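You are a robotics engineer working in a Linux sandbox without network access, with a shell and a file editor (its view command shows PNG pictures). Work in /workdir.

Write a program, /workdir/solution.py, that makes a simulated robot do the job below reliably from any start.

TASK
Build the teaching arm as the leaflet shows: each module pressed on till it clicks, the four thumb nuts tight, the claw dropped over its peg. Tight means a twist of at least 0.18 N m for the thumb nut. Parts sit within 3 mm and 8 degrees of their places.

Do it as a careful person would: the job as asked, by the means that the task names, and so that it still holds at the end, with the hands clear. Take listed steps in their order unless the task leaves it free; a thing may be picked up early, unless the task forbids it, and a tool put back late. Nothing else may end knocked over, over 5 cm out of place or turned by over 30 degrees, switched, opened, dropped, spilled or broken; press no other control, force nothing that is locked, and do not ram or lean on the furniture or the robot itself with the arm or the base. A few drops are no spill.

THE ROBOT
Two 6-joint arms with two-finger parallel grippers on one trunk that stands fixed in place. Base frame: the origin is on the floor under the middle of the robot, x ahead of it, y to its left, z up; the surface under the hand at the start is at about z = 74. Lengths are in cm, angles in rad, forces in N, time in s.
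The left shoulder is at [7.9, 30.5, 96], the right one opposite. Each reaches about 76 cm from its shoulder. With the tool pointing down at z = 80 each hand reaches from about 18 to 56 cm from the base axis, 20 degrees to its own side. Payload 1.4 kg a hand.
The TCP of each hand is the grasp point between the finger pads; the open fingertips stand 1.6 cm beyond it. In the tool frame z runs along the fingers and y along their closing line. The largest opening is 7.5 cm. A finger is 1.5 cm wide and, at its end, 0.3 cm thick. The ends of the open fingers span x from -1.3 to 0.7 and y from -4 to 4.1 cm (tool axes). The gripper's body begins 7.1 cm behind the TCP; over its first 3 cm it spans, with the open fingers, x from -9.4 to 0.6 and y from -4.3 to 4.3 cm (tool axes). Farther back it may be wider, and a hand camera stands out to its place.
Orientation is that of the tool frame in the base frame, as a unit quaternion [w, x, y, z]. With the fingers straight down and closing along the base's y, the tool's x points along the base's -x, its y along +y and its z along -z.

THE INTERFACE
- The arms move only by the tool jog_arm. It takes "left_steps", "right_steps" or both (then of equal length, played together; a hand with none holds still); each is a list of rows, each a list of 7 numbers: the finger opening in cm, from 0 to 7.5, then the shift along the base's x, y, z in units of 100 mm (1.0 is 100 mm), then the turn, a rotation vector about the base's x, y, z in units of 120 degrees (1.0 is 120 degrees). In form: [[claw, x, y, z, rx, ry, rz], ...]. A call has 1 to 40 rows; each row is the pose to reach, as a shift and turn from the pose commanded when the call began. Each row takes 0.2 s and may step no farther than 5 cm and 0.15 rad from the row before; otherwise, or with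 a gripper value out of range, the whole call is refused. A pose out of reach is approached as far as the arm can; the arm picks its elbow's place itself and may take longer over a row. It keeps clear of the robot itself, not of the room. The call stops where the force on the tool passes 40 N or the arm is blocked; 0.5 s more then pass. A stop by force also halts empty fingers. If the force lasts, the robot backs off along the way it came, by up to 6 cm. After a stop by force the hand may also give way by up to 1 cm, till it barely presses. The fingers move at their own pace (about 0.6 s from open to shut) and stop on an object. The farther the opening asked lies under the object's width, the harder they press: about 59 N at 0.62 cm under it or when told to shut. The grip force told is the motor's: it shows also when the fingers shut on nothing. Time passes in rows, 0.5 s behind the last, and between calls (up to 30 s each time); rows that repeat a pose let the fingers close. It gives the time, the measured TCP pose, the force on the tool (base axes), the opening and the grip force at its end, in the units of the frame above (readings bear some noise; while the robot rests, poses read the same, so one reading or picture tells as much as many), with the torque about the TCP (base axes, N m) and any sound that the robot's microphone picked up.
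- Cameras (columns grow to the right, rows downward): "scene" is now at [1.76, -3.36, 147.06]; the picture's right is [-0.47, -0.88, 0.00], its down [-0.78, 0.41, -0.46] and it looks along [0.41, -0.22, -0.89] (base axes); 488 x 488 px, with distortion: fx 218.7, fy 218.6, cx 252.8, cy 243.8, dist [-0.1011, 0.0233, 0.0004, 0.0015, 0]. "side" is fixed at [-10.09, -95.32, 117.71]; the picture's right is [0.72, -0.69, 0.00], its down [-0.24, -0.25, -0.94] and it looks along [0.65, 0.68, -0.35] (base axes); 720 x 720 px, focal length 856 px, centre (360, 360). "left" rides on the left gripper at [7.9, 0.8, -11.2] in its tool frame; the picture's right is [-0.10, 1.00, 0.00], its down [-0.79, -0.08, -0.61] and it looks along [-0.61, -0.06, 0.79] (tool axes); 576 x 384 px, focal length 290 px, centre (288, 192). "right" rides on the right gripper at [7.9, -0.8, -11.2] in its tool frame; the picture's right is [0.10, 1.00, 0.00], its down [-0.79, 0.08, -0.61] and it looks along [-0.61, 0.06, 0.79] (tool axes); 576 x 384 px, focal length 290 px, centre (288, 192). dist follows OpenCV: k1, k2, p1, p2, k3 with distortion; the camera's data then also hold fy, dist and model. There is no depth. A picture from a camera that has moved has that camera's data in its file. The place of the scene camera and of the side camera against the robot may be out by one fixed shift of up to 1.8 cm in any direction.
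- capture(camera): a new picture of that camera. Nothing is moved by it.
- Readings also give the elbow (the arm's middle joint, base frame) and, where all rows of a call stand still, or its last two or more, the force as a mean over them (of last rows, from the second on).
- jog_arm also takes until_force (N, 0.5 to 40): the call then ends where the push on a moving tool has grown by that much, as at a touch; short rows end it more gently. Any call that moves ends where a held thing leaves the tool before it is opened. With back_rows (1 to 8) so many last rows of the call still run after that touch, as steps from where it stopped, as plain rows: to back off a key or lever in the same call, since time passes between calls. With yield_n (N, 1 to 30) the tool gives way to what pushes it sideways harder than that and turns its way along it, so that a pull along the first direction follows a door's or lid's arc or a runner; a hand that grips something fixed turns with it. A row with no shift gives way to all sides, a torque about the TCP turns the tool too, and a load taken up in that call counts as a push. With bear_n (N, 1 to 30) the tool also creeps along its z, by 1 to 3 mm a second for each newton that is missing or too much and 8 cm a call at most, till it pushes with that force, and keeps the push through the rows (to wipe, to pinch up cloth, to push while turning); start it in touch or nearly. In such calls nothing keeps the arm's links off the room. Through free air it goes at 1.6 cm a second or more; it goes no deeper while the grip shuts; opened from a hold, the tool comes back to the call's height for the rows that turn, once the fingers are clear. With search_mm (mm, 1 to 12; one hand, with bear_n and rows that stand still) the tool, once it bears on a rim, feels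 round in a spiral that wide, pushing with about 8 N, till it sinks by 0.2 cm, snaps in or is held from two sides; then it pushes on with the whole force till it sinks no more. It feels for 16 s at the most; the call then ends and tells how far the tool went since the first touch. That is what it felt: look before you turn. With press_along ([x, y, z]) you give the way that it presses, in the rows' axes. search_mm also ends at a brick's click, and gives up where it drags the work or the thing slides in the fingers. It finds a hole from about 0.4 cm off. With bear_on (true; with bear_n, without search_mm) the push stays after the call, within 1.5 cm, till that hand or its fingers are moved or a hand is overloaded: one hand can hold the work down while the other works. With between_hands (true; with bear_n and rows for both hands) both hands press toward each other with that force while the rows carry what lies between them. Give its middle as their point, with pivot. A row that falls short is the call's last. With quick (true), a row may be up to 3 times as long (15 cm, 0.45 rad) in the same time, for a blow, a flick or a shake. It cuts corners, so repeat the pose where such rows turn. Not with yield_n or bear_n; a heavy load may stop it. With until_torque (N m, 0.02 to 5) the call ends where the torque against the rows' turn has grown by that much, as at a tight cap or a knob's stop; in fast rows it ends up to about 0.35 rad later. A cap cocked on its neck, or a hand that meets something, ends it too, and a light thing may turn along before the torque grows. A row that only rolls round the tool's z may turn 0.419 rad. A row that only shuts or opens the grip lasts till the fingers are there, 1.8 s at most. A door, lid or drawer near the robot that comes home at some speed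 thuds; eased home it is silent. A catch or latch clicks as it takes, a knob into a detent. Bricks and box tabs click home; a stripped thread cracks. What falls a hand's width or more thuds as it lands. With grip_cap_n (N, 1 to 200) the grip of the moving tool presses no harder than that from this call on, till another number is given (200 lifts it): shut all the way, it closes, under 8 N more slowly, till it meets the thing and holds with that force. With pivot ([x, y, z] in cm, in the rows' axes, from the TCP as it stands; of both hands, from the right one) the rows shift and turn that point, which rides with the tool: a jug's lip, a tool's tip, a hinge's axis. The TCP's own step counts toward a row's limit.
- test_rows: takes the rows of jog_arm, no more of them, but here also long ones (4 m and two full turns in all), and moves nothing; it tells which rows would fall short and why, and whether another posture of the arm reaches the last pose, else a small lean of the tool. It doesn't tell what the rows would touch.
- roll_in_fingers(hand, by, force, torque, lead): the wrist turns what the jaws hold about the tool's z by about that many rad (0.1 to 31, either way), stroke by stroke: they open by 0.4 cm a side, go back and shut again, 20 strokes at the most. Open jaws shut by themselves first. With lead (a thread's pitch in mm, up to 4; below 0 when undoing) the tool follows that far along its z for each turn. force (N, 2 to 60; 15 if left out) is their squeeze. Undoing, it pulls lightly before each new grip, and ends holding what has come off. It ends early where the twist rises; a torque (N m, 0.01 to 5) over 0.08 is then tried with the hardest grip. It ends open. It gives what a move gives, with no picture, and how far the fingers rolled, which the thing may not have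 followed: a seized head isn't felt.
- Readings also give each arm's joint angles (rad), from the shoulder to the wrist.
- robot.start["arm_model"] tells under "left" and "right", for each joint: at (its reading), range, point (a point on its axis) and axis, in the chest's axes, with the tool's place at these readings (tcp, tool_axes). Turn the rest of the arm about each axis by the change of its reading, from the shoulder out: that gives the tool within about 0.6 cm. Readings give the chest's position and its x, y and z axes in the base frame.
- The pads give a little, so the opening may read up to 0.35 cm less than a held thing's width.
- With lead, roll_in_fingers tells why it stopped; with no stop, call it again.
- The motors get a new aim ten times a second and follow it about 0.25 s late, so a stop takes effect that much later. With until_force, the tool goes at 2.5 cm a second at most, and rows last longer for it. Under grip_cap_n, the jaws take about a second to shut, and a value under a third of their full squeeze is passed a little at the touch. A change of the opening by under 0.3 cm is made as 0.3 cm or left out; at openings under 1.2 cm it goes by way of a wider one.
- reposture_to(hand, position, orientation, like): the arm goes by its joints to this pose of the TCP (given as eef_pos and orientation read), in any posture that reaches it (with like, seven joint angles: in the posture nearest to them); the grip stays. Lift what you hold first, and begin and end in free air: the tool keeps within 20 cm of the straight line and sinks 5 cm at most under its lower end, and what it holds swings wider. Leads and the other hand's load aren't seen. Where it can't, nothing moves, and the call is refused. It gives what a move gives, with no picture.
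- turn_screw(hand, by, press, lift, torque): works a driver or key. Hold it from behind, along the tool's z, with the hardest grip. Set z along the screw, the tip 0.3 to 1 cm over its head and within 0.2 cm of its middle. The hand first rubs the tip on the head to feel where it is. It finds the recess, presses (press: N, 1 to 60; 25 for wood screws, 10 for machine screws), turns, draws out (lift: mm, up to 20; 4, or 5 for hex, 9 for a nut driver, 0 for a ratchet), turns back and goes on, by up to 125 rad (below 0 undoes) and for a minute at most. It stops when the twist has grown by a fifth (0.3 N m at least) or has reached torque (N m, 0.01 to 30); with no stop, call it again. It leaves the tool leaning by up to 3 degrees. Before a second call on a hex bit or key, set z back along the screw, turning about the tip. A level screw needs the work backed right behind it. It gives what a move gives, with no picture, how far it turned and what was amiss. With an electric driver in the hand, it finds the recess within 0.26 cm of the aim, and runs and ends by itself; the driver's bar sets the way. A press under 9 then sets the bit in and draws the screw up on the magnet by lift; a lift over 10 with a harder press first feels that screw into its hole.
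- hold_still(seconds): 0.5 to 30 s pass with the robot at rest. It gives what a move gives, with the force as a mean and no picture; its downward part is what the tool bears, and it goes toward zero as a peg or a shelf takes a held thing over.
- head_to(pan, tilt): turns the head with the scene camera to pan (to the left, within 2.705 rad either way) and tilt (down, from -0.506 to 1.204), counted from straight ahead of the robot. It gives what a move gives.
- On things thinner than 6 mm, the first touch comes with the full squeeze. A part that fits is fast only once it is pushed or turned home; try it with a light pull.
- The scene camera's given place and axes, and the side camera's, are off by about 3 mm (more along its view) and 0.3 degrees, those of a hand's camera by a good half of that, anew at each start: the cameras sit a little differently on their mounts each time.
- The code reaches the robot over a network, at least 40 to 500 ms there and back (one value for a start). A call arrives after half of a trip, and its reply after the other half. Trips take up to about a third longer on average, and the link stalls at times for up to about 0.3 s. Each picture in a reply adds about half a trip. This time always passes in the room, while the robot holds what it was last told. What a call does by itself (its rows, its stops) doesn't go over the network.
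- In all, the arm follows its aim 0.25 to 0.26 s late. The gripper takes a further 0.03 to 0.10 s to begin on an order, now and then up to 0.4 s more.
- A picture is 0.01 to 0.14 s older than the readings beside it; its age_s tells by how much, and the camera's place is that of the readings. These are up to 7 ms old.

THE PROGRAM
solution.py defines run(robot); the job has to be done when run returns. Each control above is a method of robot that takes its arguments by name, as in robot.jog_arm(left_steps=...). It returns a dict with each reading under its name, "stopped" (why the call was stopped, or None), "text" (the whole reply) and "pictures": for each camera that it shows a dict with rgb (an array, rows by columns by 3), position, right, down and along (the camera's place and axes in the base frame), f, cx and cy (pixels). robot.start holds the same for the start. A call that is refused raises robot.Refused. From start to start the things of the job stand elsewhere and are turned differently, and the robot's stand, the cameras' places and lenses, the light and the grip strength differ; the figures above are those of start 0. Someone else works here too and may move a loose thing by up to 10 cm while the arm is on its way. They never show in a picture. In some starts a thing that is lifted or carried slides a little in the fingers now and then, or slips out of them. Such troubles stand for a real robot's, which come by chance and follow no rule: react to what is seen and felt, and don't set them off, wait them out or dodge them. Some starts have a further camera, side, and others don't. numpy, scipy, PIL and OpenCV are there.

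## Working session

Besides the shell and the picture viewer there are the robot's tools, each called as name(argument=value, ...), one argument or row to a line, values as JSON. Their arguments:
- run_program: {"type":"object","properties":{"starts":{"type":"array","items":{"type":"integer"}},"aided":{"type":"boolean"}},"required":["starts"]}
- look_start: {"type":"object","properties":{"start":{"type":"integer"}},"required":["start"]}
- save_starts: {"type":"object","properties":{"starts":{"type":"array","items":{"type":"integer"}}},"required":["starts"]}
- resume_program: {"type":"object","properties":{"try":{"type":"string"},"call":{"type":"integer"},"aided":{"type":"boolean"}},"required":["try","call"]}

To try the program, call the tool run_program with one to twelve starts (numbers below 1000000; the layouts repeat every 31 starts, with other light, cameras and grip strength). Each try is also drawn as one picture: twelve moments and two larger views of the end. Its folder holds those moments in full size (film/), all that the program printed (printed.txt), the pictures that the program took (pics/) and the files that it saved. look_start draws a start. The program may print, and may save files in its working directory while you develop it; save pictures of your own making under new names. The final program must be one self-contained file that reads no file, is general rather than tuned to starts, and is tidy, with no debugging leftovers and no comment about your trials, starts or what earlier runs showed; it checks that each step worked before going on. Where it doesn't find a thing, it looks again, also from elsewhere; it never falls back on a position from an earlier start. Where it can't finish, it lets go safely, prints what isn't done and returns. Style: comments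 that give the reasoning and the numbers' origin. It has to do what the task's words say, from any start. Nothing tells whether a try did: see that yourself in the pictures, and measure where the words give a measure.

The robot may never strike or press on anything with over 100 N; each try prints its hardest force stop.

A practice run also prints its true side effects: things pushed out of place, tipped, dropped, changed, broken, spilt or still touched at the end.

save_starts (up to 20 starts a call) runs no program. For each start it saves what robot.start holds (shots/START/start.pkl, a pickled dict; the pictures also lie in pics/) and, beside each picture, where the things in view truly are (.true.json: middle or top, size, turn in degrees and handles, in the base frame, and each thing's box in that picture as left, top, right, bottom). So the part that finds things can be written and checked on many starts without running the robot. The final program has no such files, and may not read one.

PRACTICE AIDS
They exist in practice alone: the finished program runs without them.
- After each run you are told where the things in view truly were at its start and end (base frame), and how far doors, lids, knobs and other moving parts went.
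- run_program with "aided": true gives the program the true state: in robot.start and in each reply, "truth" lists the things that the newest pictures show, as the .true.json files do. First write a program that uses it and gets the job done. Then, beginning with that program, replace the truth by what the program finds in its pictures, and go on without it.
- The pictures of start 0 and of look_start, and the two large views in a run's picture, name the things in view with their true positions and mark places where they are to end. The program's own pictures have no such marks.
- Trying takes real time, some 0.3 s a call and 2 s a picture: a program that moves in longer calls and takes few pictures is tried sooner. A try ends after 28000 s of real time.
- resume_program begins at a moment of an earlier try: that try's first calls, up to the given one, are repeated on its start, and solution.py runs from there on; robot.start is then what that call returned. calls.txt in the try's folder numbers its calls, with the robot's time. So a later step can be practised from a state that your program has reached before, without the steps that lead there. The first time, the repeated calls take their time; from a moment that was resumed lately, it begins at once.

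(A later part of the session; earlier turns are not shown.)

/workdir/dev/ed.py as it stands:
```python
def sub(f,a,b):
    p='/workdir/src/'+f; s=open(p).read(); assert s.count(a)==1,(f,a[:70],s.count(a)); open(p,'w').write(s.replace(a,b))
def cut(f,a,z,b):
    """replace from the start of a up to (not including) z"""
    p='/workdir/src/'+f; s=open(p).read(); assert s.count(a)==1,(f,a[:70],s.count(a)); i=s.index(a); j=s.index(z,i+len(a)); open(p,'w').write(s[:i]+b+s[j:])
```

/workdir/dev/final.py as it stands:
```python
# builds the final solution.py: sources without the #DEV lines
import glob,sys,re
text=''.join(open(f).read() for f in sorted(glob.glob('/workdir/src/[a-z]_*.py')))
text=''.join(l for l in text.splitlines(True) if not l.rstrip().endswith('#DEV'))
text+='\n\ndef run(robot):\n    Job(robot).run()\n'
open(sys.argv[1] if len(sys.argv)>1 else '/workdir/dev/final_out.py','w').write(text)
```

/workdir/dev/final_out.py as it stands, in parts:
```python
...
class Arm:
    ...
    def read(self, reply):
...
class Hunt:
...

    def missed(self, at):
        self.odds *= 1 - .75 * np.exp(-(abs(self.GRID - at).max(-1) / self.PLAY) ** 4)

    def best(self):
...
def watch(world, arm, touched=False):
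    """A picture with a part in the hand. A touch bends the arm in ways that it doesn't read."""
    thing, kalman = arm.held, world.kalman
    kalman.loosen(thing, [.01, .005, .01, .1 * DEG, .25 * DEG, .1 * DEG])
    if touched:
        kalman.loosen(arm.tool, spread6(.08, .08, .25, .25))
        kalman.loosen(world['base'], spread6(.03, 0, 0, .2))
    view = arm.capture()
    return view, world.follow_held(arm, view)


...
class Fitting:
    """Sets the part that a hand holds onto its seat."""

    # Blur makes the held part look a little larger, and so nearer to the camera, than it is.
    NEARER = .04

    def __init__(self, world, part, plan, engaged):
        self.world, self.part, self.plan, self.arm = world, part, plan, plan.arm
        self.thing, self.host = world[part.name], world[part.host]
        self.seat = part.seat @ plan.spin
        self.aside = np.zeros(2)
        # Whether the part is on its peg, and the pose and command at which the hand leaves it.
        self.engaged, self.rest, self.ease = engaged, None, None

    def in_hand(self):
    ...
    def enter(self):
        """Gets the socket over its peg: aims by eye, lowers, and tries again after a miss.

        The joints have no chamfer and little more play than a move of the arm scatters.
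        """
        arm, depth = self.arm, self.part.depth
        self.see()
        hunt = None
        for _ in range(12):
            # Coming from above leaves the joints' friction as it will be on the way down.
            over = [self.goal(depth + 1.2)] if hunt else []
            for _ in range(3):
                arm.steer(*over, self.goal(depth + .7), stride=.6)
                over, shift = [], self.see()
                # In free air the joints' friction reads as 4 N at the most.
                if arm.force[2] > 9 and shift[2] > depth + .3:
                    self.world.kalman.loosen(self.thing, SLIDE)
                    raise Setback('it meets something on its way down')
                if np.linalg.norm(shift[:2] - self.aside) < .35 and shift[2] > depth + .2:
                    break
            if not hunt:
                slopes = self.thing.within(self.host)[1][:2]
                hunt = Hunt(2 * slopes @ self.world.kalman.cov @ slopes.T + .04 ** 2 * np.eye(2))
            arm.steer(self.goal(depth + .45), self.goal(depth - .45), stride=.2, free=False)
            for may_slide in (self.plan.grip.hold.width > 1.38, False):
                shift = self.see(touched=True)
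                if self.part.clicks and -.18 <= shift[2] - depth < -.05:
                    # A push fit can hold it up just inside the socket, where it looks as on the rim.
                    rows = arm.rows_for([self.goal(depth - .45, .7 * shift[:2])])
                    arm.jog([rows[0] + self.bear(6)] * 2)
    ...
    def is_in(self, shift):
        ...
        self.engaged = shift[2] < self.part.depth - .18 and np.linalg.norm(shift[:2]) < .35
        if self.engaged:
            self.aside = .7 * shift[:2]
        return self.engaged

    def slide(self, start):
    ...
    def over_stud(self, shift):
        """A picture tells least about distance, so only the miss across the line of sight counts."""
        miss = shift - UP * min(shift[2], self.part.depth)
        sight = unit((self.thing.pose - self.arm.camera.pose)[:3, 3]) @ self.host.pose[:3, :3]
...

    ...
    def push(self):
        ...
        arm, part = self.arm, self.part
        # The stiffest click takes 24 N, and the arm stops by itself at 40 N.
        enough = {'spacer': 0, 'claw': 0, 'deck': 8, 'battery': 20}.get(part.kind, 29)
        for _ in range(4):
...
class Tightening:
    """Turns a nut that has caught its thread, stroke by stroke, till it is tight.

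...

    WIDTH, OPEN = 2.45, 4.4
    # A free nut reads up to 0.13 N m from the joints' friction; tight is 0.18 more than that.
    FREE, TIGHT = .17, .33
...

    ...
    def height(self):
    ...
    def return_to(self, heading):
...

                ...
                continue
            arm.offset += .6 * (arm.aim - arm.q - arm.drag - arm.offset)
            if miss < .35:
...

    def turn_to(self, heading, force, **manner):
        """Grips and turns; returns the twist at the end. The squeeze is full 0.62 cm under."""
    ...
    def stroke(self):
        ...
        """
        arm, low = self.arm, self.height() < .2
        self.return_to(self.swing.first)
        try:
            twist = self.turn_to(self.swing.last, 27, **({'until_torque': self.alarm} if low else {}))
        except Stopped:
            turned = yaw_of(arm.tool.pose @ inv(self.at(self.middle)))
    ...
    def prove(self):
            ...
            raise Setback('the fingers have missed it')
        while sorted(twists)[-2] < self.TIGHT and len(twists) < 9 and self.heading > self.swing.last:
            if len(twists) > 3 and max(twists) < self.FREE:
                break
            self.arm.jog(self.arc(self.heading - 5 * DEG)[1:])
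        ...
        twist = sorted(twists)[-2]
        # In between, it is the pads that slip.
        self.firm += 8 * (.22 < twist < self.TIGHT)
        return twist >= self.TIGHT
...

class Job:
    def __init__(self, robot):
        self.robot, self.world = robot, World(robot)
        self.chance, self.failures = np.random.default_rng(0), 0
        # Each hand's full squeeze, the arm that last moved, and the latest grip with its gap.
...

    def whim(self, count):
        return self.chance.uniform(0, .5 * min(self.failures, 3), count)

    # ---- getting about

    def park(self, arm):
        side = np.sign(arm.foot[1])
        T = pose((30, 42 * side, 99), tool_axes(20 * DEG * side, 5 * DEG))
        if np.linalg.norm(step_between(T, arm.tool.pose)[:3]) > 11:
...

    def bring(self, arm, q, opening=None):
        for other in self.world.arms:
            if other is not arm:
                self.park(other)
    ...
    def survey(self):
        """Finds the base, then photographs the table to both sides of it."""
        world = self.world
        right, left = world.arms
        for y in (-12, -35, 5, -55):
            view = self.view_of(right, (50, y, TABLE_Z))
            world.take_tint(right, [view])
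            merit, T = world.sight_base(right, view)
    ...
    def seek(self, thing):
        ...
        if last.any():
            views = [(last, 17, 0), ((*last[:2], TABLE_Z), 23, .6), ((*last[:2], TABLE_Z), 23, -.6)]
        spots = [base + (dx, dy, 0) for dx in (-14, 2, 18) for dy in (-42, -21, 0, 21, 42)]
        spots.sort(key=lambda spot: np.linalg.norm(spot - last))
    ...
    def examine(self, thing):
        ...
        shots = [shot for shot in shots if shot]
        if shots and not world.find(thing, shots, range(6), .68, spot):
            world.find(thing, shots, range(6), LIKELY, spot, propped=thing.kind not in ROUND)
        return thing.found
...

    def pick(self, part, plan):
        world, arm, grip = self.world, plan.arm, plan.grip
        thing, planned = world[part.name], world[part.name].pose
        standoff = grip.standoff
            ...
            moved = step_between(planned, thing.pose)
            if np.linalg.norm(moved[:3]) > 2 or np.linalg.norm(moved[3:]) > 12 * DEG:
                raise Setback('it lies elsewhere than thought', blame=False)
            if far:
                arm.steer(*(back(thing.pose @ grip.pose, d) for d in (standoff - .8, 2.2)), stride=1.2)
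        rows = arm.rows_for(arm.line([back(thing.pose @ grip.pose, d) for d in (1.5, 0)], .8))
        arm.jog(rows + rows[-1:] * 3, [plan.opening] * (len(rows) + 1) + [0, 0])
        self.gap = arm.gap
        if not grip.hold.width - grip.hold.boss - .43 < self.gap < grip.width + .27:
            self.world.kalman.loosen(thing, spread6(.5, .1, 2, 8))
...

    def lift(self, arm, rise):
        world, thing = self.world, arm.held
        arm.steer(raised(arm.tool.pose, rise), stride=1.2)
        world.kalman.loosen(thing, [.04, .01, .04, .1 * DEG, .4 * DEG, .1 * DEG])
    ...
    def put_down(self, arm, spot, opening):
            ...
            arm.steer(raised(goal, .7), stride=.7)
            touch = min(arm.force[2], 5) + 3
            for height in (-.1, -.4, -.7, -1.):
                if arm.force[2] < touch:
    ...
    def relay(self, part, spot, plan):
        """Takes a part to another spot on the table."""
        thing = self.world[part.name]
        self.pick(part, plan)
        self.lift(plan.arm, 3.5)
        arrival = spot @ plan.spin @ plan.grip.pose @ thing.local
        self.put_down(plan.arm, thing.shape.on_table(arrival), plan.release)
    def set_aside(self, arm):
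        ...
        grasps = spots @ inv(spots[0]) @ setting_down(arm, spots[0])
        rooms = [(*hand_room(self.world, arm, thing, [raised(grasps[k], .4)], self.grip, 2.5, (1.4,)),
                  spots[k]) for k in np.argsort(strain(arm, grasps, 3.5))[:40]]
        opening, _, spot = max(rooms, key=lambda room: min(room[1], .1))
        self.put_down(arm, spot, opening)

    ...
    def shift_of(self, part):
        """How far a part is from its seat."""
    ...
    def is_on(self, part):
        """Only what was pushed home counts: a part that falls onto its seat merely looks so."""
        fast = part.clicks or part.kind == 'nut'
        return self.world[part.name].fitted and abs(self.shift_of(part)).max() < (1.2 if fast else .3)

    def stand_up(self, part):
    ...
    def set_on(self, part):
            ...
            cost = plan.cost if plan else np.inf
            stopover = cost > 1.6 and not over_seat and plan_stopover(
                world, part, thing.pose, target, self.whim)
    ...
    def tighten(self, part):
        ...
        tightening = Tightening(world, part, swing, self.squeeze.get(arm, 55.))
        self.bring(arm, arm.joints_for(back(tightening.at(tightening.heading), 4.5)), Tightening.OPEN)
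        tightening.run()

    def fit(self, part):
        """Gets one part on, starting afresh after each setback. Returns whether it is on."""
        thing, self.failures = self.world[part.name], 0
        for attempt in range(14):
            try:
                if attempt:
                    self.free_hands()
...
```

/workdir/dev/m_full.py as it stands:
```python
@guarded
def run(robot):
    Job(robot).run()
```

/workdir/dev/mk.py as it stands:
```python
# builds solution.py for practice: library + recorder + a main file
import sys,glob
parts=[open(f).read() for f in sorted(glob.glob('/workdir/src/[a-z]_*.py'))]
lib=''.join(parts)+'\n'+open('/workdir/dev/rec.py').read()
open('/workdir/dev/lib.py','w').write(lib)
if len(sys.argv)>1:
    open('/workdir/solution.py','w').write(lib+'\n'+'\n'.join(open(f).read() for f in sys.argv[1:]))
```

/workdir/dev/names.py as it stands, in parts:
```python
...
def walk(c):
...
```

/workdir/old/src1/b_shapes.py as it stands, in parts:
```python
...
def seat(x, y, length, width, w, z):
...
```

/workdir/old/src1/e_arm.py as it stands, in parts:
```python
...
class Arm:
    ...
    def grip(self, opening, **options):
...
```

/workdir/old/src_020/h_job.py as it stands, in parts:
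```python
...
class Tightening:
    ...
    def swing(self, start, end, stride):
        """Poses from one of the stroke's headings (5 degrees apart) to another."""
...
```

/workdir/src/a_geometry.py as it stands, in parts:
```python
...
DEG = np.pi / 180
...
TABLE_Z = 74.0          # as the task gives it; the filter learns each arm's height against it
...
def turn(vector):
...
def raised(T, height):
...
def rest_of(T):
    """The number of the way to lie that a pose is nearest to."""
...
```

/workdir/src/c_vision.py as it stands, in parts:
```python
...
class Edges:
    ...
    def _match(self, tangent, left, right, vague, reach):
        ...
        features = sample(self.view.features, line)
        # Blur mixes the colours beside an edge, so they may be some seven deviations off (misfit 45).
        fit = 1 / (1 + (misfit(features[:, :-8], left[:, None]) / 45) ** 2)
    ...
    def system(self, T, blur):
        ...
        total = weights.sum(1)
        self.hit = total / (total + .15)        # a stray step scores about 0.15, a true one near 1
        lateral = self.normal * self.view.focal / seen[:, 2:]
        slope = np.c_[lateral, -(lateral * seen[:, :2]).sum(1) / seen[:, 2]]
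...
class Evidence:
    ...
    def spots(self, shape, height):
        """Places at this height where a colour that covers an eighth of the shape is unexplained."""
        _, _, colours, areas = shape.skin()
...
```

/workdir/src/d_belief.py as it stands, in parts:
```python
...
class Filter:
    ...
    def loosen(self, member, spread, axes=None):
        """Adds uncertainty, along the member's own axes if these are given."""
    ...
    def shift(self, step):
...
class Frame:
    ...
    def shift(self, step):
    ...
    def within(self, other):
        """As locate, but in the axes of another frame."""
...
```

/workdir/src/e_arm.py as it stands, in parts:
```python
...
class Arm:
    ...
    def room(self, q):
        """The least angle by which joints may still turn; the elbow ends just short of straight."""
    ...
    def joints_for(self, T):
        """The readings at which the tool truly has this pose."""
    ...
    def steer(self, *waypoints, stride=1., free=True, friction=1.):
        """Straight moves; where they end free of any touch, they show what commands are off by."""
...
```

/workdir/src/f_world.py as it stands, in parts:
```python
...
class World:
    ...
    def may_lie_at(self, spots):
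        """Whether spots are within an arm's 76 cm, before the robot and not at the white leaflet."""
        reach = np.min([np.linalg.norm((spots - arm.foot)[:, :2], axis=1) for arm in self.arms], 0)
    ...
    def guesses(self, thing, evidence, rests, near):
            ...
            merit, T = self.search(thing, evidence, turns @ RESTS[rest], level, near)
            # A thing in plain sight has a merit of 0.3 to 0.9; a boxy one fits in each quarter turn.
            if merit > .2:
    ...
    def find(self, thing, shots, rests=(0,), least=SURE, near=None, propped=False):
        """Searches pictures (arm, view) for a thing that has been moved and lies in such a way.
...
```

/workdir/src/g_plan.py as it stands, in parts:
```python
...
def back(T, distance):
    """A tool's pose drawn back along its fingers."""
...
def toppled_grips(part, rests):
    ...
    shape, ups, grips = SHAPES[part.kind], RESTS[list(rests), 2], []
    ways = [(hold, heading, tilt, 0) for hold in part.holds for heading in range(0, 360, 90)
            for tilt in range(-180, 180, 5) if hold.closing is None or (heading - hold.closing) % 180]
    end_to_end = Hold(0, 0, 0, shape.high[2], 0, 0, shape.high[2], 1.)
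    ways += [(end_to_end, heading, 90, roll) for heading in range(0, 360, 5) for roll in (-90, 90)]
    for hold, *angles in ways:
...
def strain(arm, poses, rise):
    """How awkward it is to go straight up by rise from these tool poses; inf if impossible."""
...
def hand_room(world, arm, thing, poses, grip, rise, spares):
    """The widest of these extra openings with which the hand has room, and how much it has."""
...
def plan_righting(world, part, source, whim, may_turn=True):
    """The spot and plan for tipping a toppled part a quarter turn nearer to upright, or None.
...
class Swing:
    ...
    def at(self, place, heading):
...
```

```bash
cd /workdir/dev; cat > /tmp/e3.py <<'EOF'
from ed import *
A,B,C,D,E,F,G,H='a_geometry.py b_shapes.py c_vision.py d_belief.py e_arm.py f_world.py g_plan.py h_job.py'.split()
sub(C, "# Blur mixes the colours beside an edge, so they may be some seven deviations off (misfit 45).", "# Blur mixes the colours beside an edge, so they may be seven deviations off (misfit 45).")
sub(C, "Places at this height where a colour that covers an eighth of the shape is unexplained.", "Places at this height where a main colour of the shape lies unexplained.")
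sub(C, "        self.hit = total / (total + .15)        # a stray step scores about 0.15, a true one near 1\n", "        self.hit = total / (total + .15)        # a faint step or a wrong colour is half a hit\n")
sub(F, "Whether spots are within an arm's 76 cm, before the robot and not at the white leaflet.", "Whether spots are within an arm's 76 cm, before the robot and off the white leaflet.")
sub(F, "# A thing in plain sight has a merit of 0.3 to 0.9; a boxy one fits in each quarter turn.", "# A fifth of full merit is worth a trial; a boxy thing may fit in each quarter turn.")
sub(G, '''    ways = [(hold, heading, tilt, 0) for hold in part.holds for heading in range(0, 360, 90)
            for tilt in range(-180, 180, 5) if hold.closing is None or (heading - hold.closing) % 180]
''', '''    ways = [(hold, heading, tilt, 0) for hold in part.holds for heading in range(0, 360, 90)
            for tilt in range(-180, 180, 5)
            if hold.closing is None or (heading - hold.closing) % 180]
''')
# ---- fitting
sub(H, '''    def missed(self, at):
''', '''    def missed(self, at):
        """A quarter of the odds stay, as the picture may have been wrong about the spot."""
''')
sub(H, '''    kalman.loosen(thing, [.01, .005, .01, .1 * DEG, .25 * DEG, .1 * DEG])
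''', '''    kalman.loosen(thing, [.01, .005, .01, .1 * DEG, .25 * DEG, .1 * DEG])      # creep in the pads
''')
sub(H, '''    """Sets the part that a hand holds onto its seat."""
''', '''    """Sets the part that a hand holds onto its seat.

    Heights count from the seat, so a part stands on the rim at its depth. A picture gives them to
    about a millimetre: it is in when 1.8 mm lower than the rim, and home when under 1.3 mm high.
    """
''')
sub(H, '''        The joints have no chamfer and little more play than a move of the arm scatters.
''', '''        The joints have no chamfer and little more play than a move of the arm scatters. A command
        4.5 mm below the rim presses with 5 to 10 N, enough to go in and too little to click.
''')
sub(H, '''                slopes = self.thing.within(self.host)[1][:2]
''', '''                # The filter's doubt is doubled, and 0.4 mm added for what the shapes are off by.
                slopes = self.thing.within(self.host)[1][:2]
''')
sub(H, '''            for may_slide in (self.plan''', '''            # A part that is held by its bare peg would turn in the fingers if it were dragged.
            for may_slide in (self.plan''')
sub(H, "# A push fit can hold it up just inside the socket, where it looks as on the rim.", "# A push fit can hold it up just inside, where it looks as on the rim.")
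sub(H, '''        if self.engaged:
            self.aside = .7 * shift[:2]
''', '''        if self.engaged:
            # Most of the offset that shows now is the picture's error, so the push keeps to it.
            self.aside = .7 * shift[:2]
''')
sub(H, '''        """A picture tells least about distance, so only the miss across the line of sight counts."""
''', '''        """A picture tells least about distance, so only a miss across the line of sight counts."""
''')
sub(H, '''        # The stiffest click takes 24 N, and the arm stops by itself at 40 N.
''', '''        # The stiffest click takes 24 N, and the arm stops by itself at 40 N. The soft arm may give
        # as little as half of the force that is asked, so the asking goes up by what the force reads.
''')
# ---- nuts
sub(H, '''    WIDTH, OPEN = 2.45, 4.4
''', '''    WIDTH, OPEN = 2.45, 4.4         # the nut between the pads; a centimetre a side to swing back
''')
sub(H, '''            arm.offset += .6 * (''', '''            # One swing's lag is partly chance, so only some of it is learnt.
            arm.offset += .6 * (''')
sub(H, '''        arm, low = self.arm, self.height() < .2
''', '''        arm, low = self.arm, self.height() < .2
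        manner = {'until_torque': self.alarm} if low else {}
''')
sub(H, '''            twist = self.turn_to(self.swing.last, 27, **({'until_torque': self.alarm} if low else {}))
''', '''            twist = self.turn_to(self.swing.last, 27, **manner)         # 27 N slip at 0.32 N m
''')
sub(H, '''        while sorted(twists)[-2] < self.TIGHT and len(twists) < 9 and self.heading > self.swing.last:
            if len(twists) > 3 and max(twists) < self.FREE:
''', '''        while sorted(twists)[-2] < self.TIGHT and self.heading > self.swing.last:
            if len(twists) > 8 or len(twists) > 3 and max(twists) < self.FREE:
''')
sub(H, "        # In between, it is the pads that slip.\n", "        # Between free and tight it is the pads that slip; 8 N more hold 0.1 N m more.\n")
# ---- job
sub(H, '''class Job:
''', '''class Job:
    """The whole job: look round, fit the parts in their order, and take the hands clear."""

''')
sub(H, '''    def whim(self, count):
''', '''    def whim(self, count):
        """Random costs that grow with each failure at a part."""
''')
sub(H, '''    def park(self, arm):
''', '''    def park(self, arm):
        """Takes a hand to its own side, 25 cm over the table, unless it is about there."""
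''')
sub(H, '''    def bring(self, arm, q, opening=None):
''', '''    def bring(self, arm, q, opening=None):
        """Moves one arm, with the other out of its way."""
''')
sub(H, '''        """Finds the base, then photographs the table to both sides of it."""
''', '''        """Finds the base, then photographs the table to both sides of it.

        A picture is sharp enough over about 40 cm of table, so views 20 cm apart show each spot
        twice. The base is sought along the middle of the arms' reach.
        """
''')
sub(H, '''            views = [(last, 17, 0), ((*last[:2], TABLE_Z), 23, .6), ((*last[:2], TABLE_Z), 23, -.6)]
''', '''            # From 23 cm up a picture takes in the 10 cm by which a thing may have been moved.
            views = [(last, 17, 0), ((*last[:2], TABLE_Z), 23, .6), ((*last[:2], TABLE_Z), 23, -.6)]
''')
sub(H, '''        if shots and not world.find(thing, shots, range(6), .68, spot):
''', '''        # A part that lies flat shows nearly its full support; with less it may lean on something.
        if shots and not world.find(thing, shots, range(6), .68, spot):
''')
sub(H, '''    def pick(self, part, plan):
''', '''    def pick(self, part, plan):
        """Looks twice on the way in, grips, and checks the width that the fingers have met."""
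''')
sub(H, '''            if np.linalg.norm(moved[:3]) > 2 or''', '''            # Farther than this from where it was planned for, the grip may no longer have room.
            if np.linalg.norm(moved[:3]) > 2 or''')
sub(H, '''                arm.steer(*(back(thing.pose @ grip.pose, d) for d in (standoff - .8, 2.2)), stride=1.2)
''', '''                grasp = thing.pose @ grip.pose
                arm.steer(back(grasp, standoff - .8), back(grasp, 2.2), stride=1.2)
''')
sub(H, '''        if not grip.hold.width - grip.hold.boss - .43''', '''        # The pads give by up to 0.35 cm, and the widths are known to about a millimetre.
        if not grip.hold.width - grip.hold.boss - .43''')
sub(H, '''    def lift(self, arm, rise):
''', '''    def lift(self, arm, rise):
        """Lifts the part and looks at how it has settled between the pads."""
''')
sub(H, '''            touch = min(arm.force[2], 5) + 3
''', '''            touch = min(arm.force[2], 5) + 3        # 3 N beyond the joints' friction
''')
sub(H, '''        rooms = [(*hand_room(self.world, arm, thing, [raised(grasps[k], .4)], self.grip, 2.5, (1.4,)),
                  spots[k]) for k in np.argsort(strain(arm, grasps, 3.5))[:40]]
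''', '''        rooms = [(*hand_room(self.world, arm, thing, [raised(grasps[k], .4)], self.grip, 2.5,
                             spares=(1.4,)), spots[k])
                 for k in np.argsort(strain(arm, grasps, 3.5))[:40]]
''')
sub(H, '''        fast = part.clicks or part.kind == 'nut'
        return self.world[part.name].fitted and abs(self.shift_of(part)).max() < (1.2 if fast else .3)
''', '''        # The task allows 3 mm; after a click or a caught thread only a gross miss would gainsay it.
        allowed = 1.2 if part.clicks or part.kind == 'nut' else .3
        return self.world[part.name].fitted and abs(self.shift_of(part)).max() < allowed
''')
sub(H, '''        thing = self.world[part.name]
        for _ in range(4):
            righting = rest_of(thing.pose) and plan_righting(self.world, part, thing.pose, self.whim)
''', '''        """Rights a part that has fallen over; from upside down that may take four moves."""
        world, thing = self.world, self.world[part.name]
        for _ in range(4):
            righting = rest_of(thing.pose) and plan_righting(world, part, thing.pose, self.whim)
''')
sub(H, '''            stopover = cost > 1.6 and''', '''            # Each move is a chance of a slip, so a second one has to save a good deal.
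            stopover = cost > 1.6 and''')
sub(H, '''        self.bring(arm, arm.joints_for(back(tightening.at(tightening.heading), 4.5)), Tightening.OPEN)
''', '''        ready = back(tightening.at(tightening.heading), 4.5)
        self.bring(arm, arm.joints_for(ready), Tightening.OPEN)
''')
sub(H, '''        """Gets one part on, starting afresh after each setback. Returns whether it is on."""
''', '''        """Gets one part on, starting afresh after each setback. Returns whether it is on.

        It gives up after five setbacks of its own making; a part that was moved isn't one.
        """
''')
EOF
PYTHONPATH=. python /tmp/e3.py; python final.py; awk 'length>100 {print FNR": "length": "$0}' final_out.py | cut -c1-150; sed -n '/^class Fitting/,/^class Tightening/p' final_out.py | grep -n "width > 1.38" -B2 -A3; grep -n "self.squeeze.get" final_out.py
```

```text
2206: 102:         # as little as half of the force that is asked, so the asking goes up by what the force reads.
67-            arm.steer(self.goal(depth + .45), self.goal(depth - .45), stride=.2, free=False)
68-            # A part that is held by its bare peg would turn in the fingers if it were dragged.
69:            for may_slide in (self.plan.grip.hold.width > 1.38, False):
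70-                shift = self.see(touched=True)
71-                if self.part.clicks and -.18 <= shift[2] - depth < -.05:
72-                    # A push fit can hold it up just inside, where it looks as on the rim.
2743:        tightening = Tightening(world, part, swing, self.squeeze.get(arm, 55.))
```

```bash
cd /workdir/dev; cat > /tmp/e4.py <<'EOF'
from ed import *
H='h_job.py'
sub(H, '''        # The stiffest click takes 24 N, and the arm stops by itself at 40 N. The soft arm may give
        # as little as half of the force that is asked, so the asking goes up by what the force reads.
''', '''        # The stiffest click takes 24 N, and the arm stops by itself at 40 N. The soft arm may give
        # only half of the force that is asked, so the asking goes up as the reading falls short.
''')
sub(H, "# Each move is a chance of a slip, so a second one has to save a good deal.", "# A second move takes half a minute, so it has to make the fitting much easier.")
sub(H, '''        tightening = Tightening(world, part, swing, self.squeeze.get(arm, 55.))
''', '''        # A hand that has gripped nothing yet is taken to squeeze a little under the task's 59 N.
        tightening = Tightening(world, part, swing, self.squeeze.get(arm, 55.))
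''')
EOF
PYTHONPATH=. python /tmp/e4.py; python final.py; awk 'length>100' final_out.py | wc -l; cat > astcmp.py <<'EOF'
import ast,sys,difflib
def norm(p):
    t=ast.parse(open(p).read())
    for n in ast.walk(t):
        if isinstance(n,(ast.Module,ast.FunctionDef,ast.ClassDef)) and ast.get_docstring(n): n.body=n.body[1:]
    return ast.unparse(t).splitlines()
for l in difflib.unified_diff(norm(sys.argv[1]),norm(sys.argv[2]),n=0,lineterm=''):
    if not l.startswith('@@'): print(l[:230])
EOF
python astcmp.py final_before.py final_out.py; grep -n -i "trial\|start[0-9 ]\|debug\|earlier\|log(" final_out.py | cut -c1-140 | head -30; python names.py final_out.py
```

```text
0
--- 
+++ 
-    return [box(WHITE, span(x, length), span(y + s * (width - thick) / 2, thick), z) for s in SIDES] + [box(WHITE, span(x + s * (length - thick) / 2, thick), span(y, width), z) for s in SIDES]
+    dx, dy = ((length - thick) / 2, (width - thick) / 2)
+    return [box(WHITE, span(x, length), span(y + s * dy, thick), z) for s in SIDES] + [box(WHITE, span(x + s * dx, thick), span(y, width), z) for s in SIDES]
-        self.gap, self.squeeze = (reply[self.side + '_finger_gap'], reply[self.side + '_finger_force'])
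+        self.gap = reply[self.side + '_finger_gap']
+        self.squeeze = reply[self.side + '_finger_force']
-                if support > least + 0.08 * bool(fall or roll) and support * thing.edge_weight > most:
-                    best, most, supports = (self.kalman.save(), support * thing.edge_weight, slid)
+                needed, worth = (least + 0.08 * bool(fall or roll), support * thing.edge_weight)
+                if support > needed and worth > most:
+                    best, most, supports = (self.kalman.save(), worth, slid)
-            T = max(poses[k] @ look_alikes(thing.kind), key=lambda T: (T * thing.pose)[:3, :3].sum())
+            T = max(poses[k] @ look_alikes(thing.kind), key=lambda alike: (alike * thing.pose)[:3, :3].sum())
+        table = to_camera @ pose(UP * TABLE_Z)
-            edges = Edges(view, [(DISC_PEG, T), (DISC_BODY, T)], 0, to_camera @ pose(UP * TABLE_Z), 3)
+            edges = Edges(view, [(DISC_PEG, T), (DISC_BODY, T)], 0, table, 3)
+        manner = {'until_torque': self.alarm} if low else {}
-            twist = self.turn_to(self.swing.last, 27, **{'until_torque': self.alarm} if low else {})
+            twist = self.turn_to(self.swing.last, 27, **manner)
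-        while sorted(twists)[-2] < self.TIGHT and len(twists) < 9 and (self.heading > self.swing.last):
-            if len(twists) > 3 and max(twists) < self.FREE:
+        while sorted(twists)[-2] < self.TIGHT and self.heading > self.swing.last:
+            if len(twists) > 8 or (len(twists) > 3 and max(twists) < self.FREE):
-                arm.steer(*(back(thing.pose @ grip.pose, d) for d in (standoff - 0.8, 2.2)), stride=1.2)
+                grasp = thing.pose @ grip.pose
+                arm.steer(back(grasp, standoff - 0.8), back(grasp, 2.2), stride=1.2)
-        rooms = [(*hand_room(self.world, arm, thing, [raised(grasps[k], 0.4)], self.grip, 2.5, (1.4,)), spots[k]) for k in np.argsort(strain(arm, grasps, 3.5))[:40]]
+        rooms = [(*hand_room(self.world, arm, thing, [raised(grasps[k], 0.4)], self.grip, 2.5, spares=(1.4,)), spots[k]) for k in np.argsort(strain(arm, grasps, 3.5))[:40]]
-        fast = part.clicks or part.kind == 'nut'
-        return self.world[part.name].fitted and abs(self.shift_of(part)).max() < (1.2 if fast else 0.3)
+        allowed = 1.2 if part.clicks or part.kind == 'nut' else 0.3
+        return self.world[part.name].fitted and abs(self.shift_of(part)).max() < allowed
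-        thing = self.world[part.name]
+        world, thing = (self.world, self.world[part.name])
-            righting = rest_of(thing.pose) and plan_righting(self.world, part, thing.pose, self.whim)
+            righting = rest_of(thing.pose) and plan_righting(world, part, thing.pose, self.whim)
-        self.bring(arm, arm.joints_for(back(tightening.at(tightening.heading), 4.5)), Tightening.OPEN)
+        ready = back(tightening.at(tightening.heading), 4.5)
+        self.bring(arm, arm.joints_for(ready), Tightening.OPEN)
409:    log = np.log(np.asarray(rgb, 'f4') + 10)        # 10 grey levels drown the grain of dark pixels
1074:        start = self.forward(self.aim)
1092:        """Joint angles from start (left out) to end, the tool making at most this stride.
1106:        poses = [self.tool.pose if start is None else start]
1366:            # A fifth of full merit is worth a trial; a boxy thing may fit in each quarter turn.
2176:        spots = [start + unit(way) * s for s in np.r_[np.arange(.1, far, .11), far, far]]
unused ['blame']
unknown attrs ['Refused', 'as_matrix', 'boss', 'cache', 'closing', 'equations', 'groupby', 'jog_arm', 'namedtuple', 'product', 'release', 'spare', 'spin', 'start', 'suppress', 'top', 'x', 'y']
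```

```bash
cd /workdir; sed -i 's/# A fifth of full merit is worth a trial; a boxy/# A fifth of full merit is worth a look; a boxy/' src/f_world.py; head -c 1200 runs/039_start333/calls.txt; ls runs/039_start333/pics | head -5; df -h /workdir | tail -1
```

```text
1 2.9 s jog_arm
2 3.0 s capture
3 5.4 s jog_arm
4 5.5 s capture
5 7.4 s jog_arm
6 7.5 s capture
7 9.6 s jog_arm
8 9.7 s capture
9 11.6 s jog_arm
10 11.8 s capture
11 13.5 s jog_arm
12 17.1 s jog_arm
13 17.2 s capture
14 19.2 s jog_arm
15 19.3 s capture
16 21.0 s jog_arm
17 21.1 s capture
18 23.4 s jog_arm
19 23.5 s capture
20 25.4 s jog_arm
21 25.6 s capture
22 34.2 s jog_arm
23 37.9 s jog_arm
24 38.0 s capture
25 39.7 s jog_arm
26 39.8 s capture
27 43.1 s jog_arm
28 44.5 s jog_arm
29 44.6 s capture
30 50.7 s jog_arm
31 50.8 s capture
32 52.5 s jog_arm
33 52.6 s capture
34 54.8 s jog_arm
35 54.9 s capture
36 58.2 s jog_arm
37 58.3 s capture
38 60.2 s jog_arm
39 60.3 s capture
40 61.8 s jog_arm
41 61.9 s capture
42 64.1 s jog_arm
43 64.2 s capture
44 66.9 s jog_arm
45 67.0 s capture
46 69.1 s jog_arm
47 71.7 s jog_arm
48 71.8 s capture
49 76.0 s jog_arm
50 76.1 s capture
51 77.7 s jog_arm
52 77.8 s capture
53 81.0 s jog_arm
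54 82.4 s jog_arm
55 82.5 s capture
56 87.5 s jog_arm
57 87.7 s capture
58 89.3 s jog_arm
59 89.4 s capture
60 92.1 s jog_arm
61 92.2 s capture
62 94.2 s jog_arm
63 95.2 s jog_arm
64 95.3 s capture
65 98.0 s jog_arm
66 98.1 s capture
67 103.2 s jog_arm
68 107.6 s000_left.json
000_left.png
000_right.json
000_right.png
000_scene.json
/dev/vda        252G   25G   57G  31% /
```

```bash
cd /workdir/dev; python final.py; python mk.py m_full.py; cp -r ../src ../old/src_041; python -c "
import ast;ast.parse(open('/workdir/solution.py').read());import final_out;print('ok')"
```

```text
ok
```

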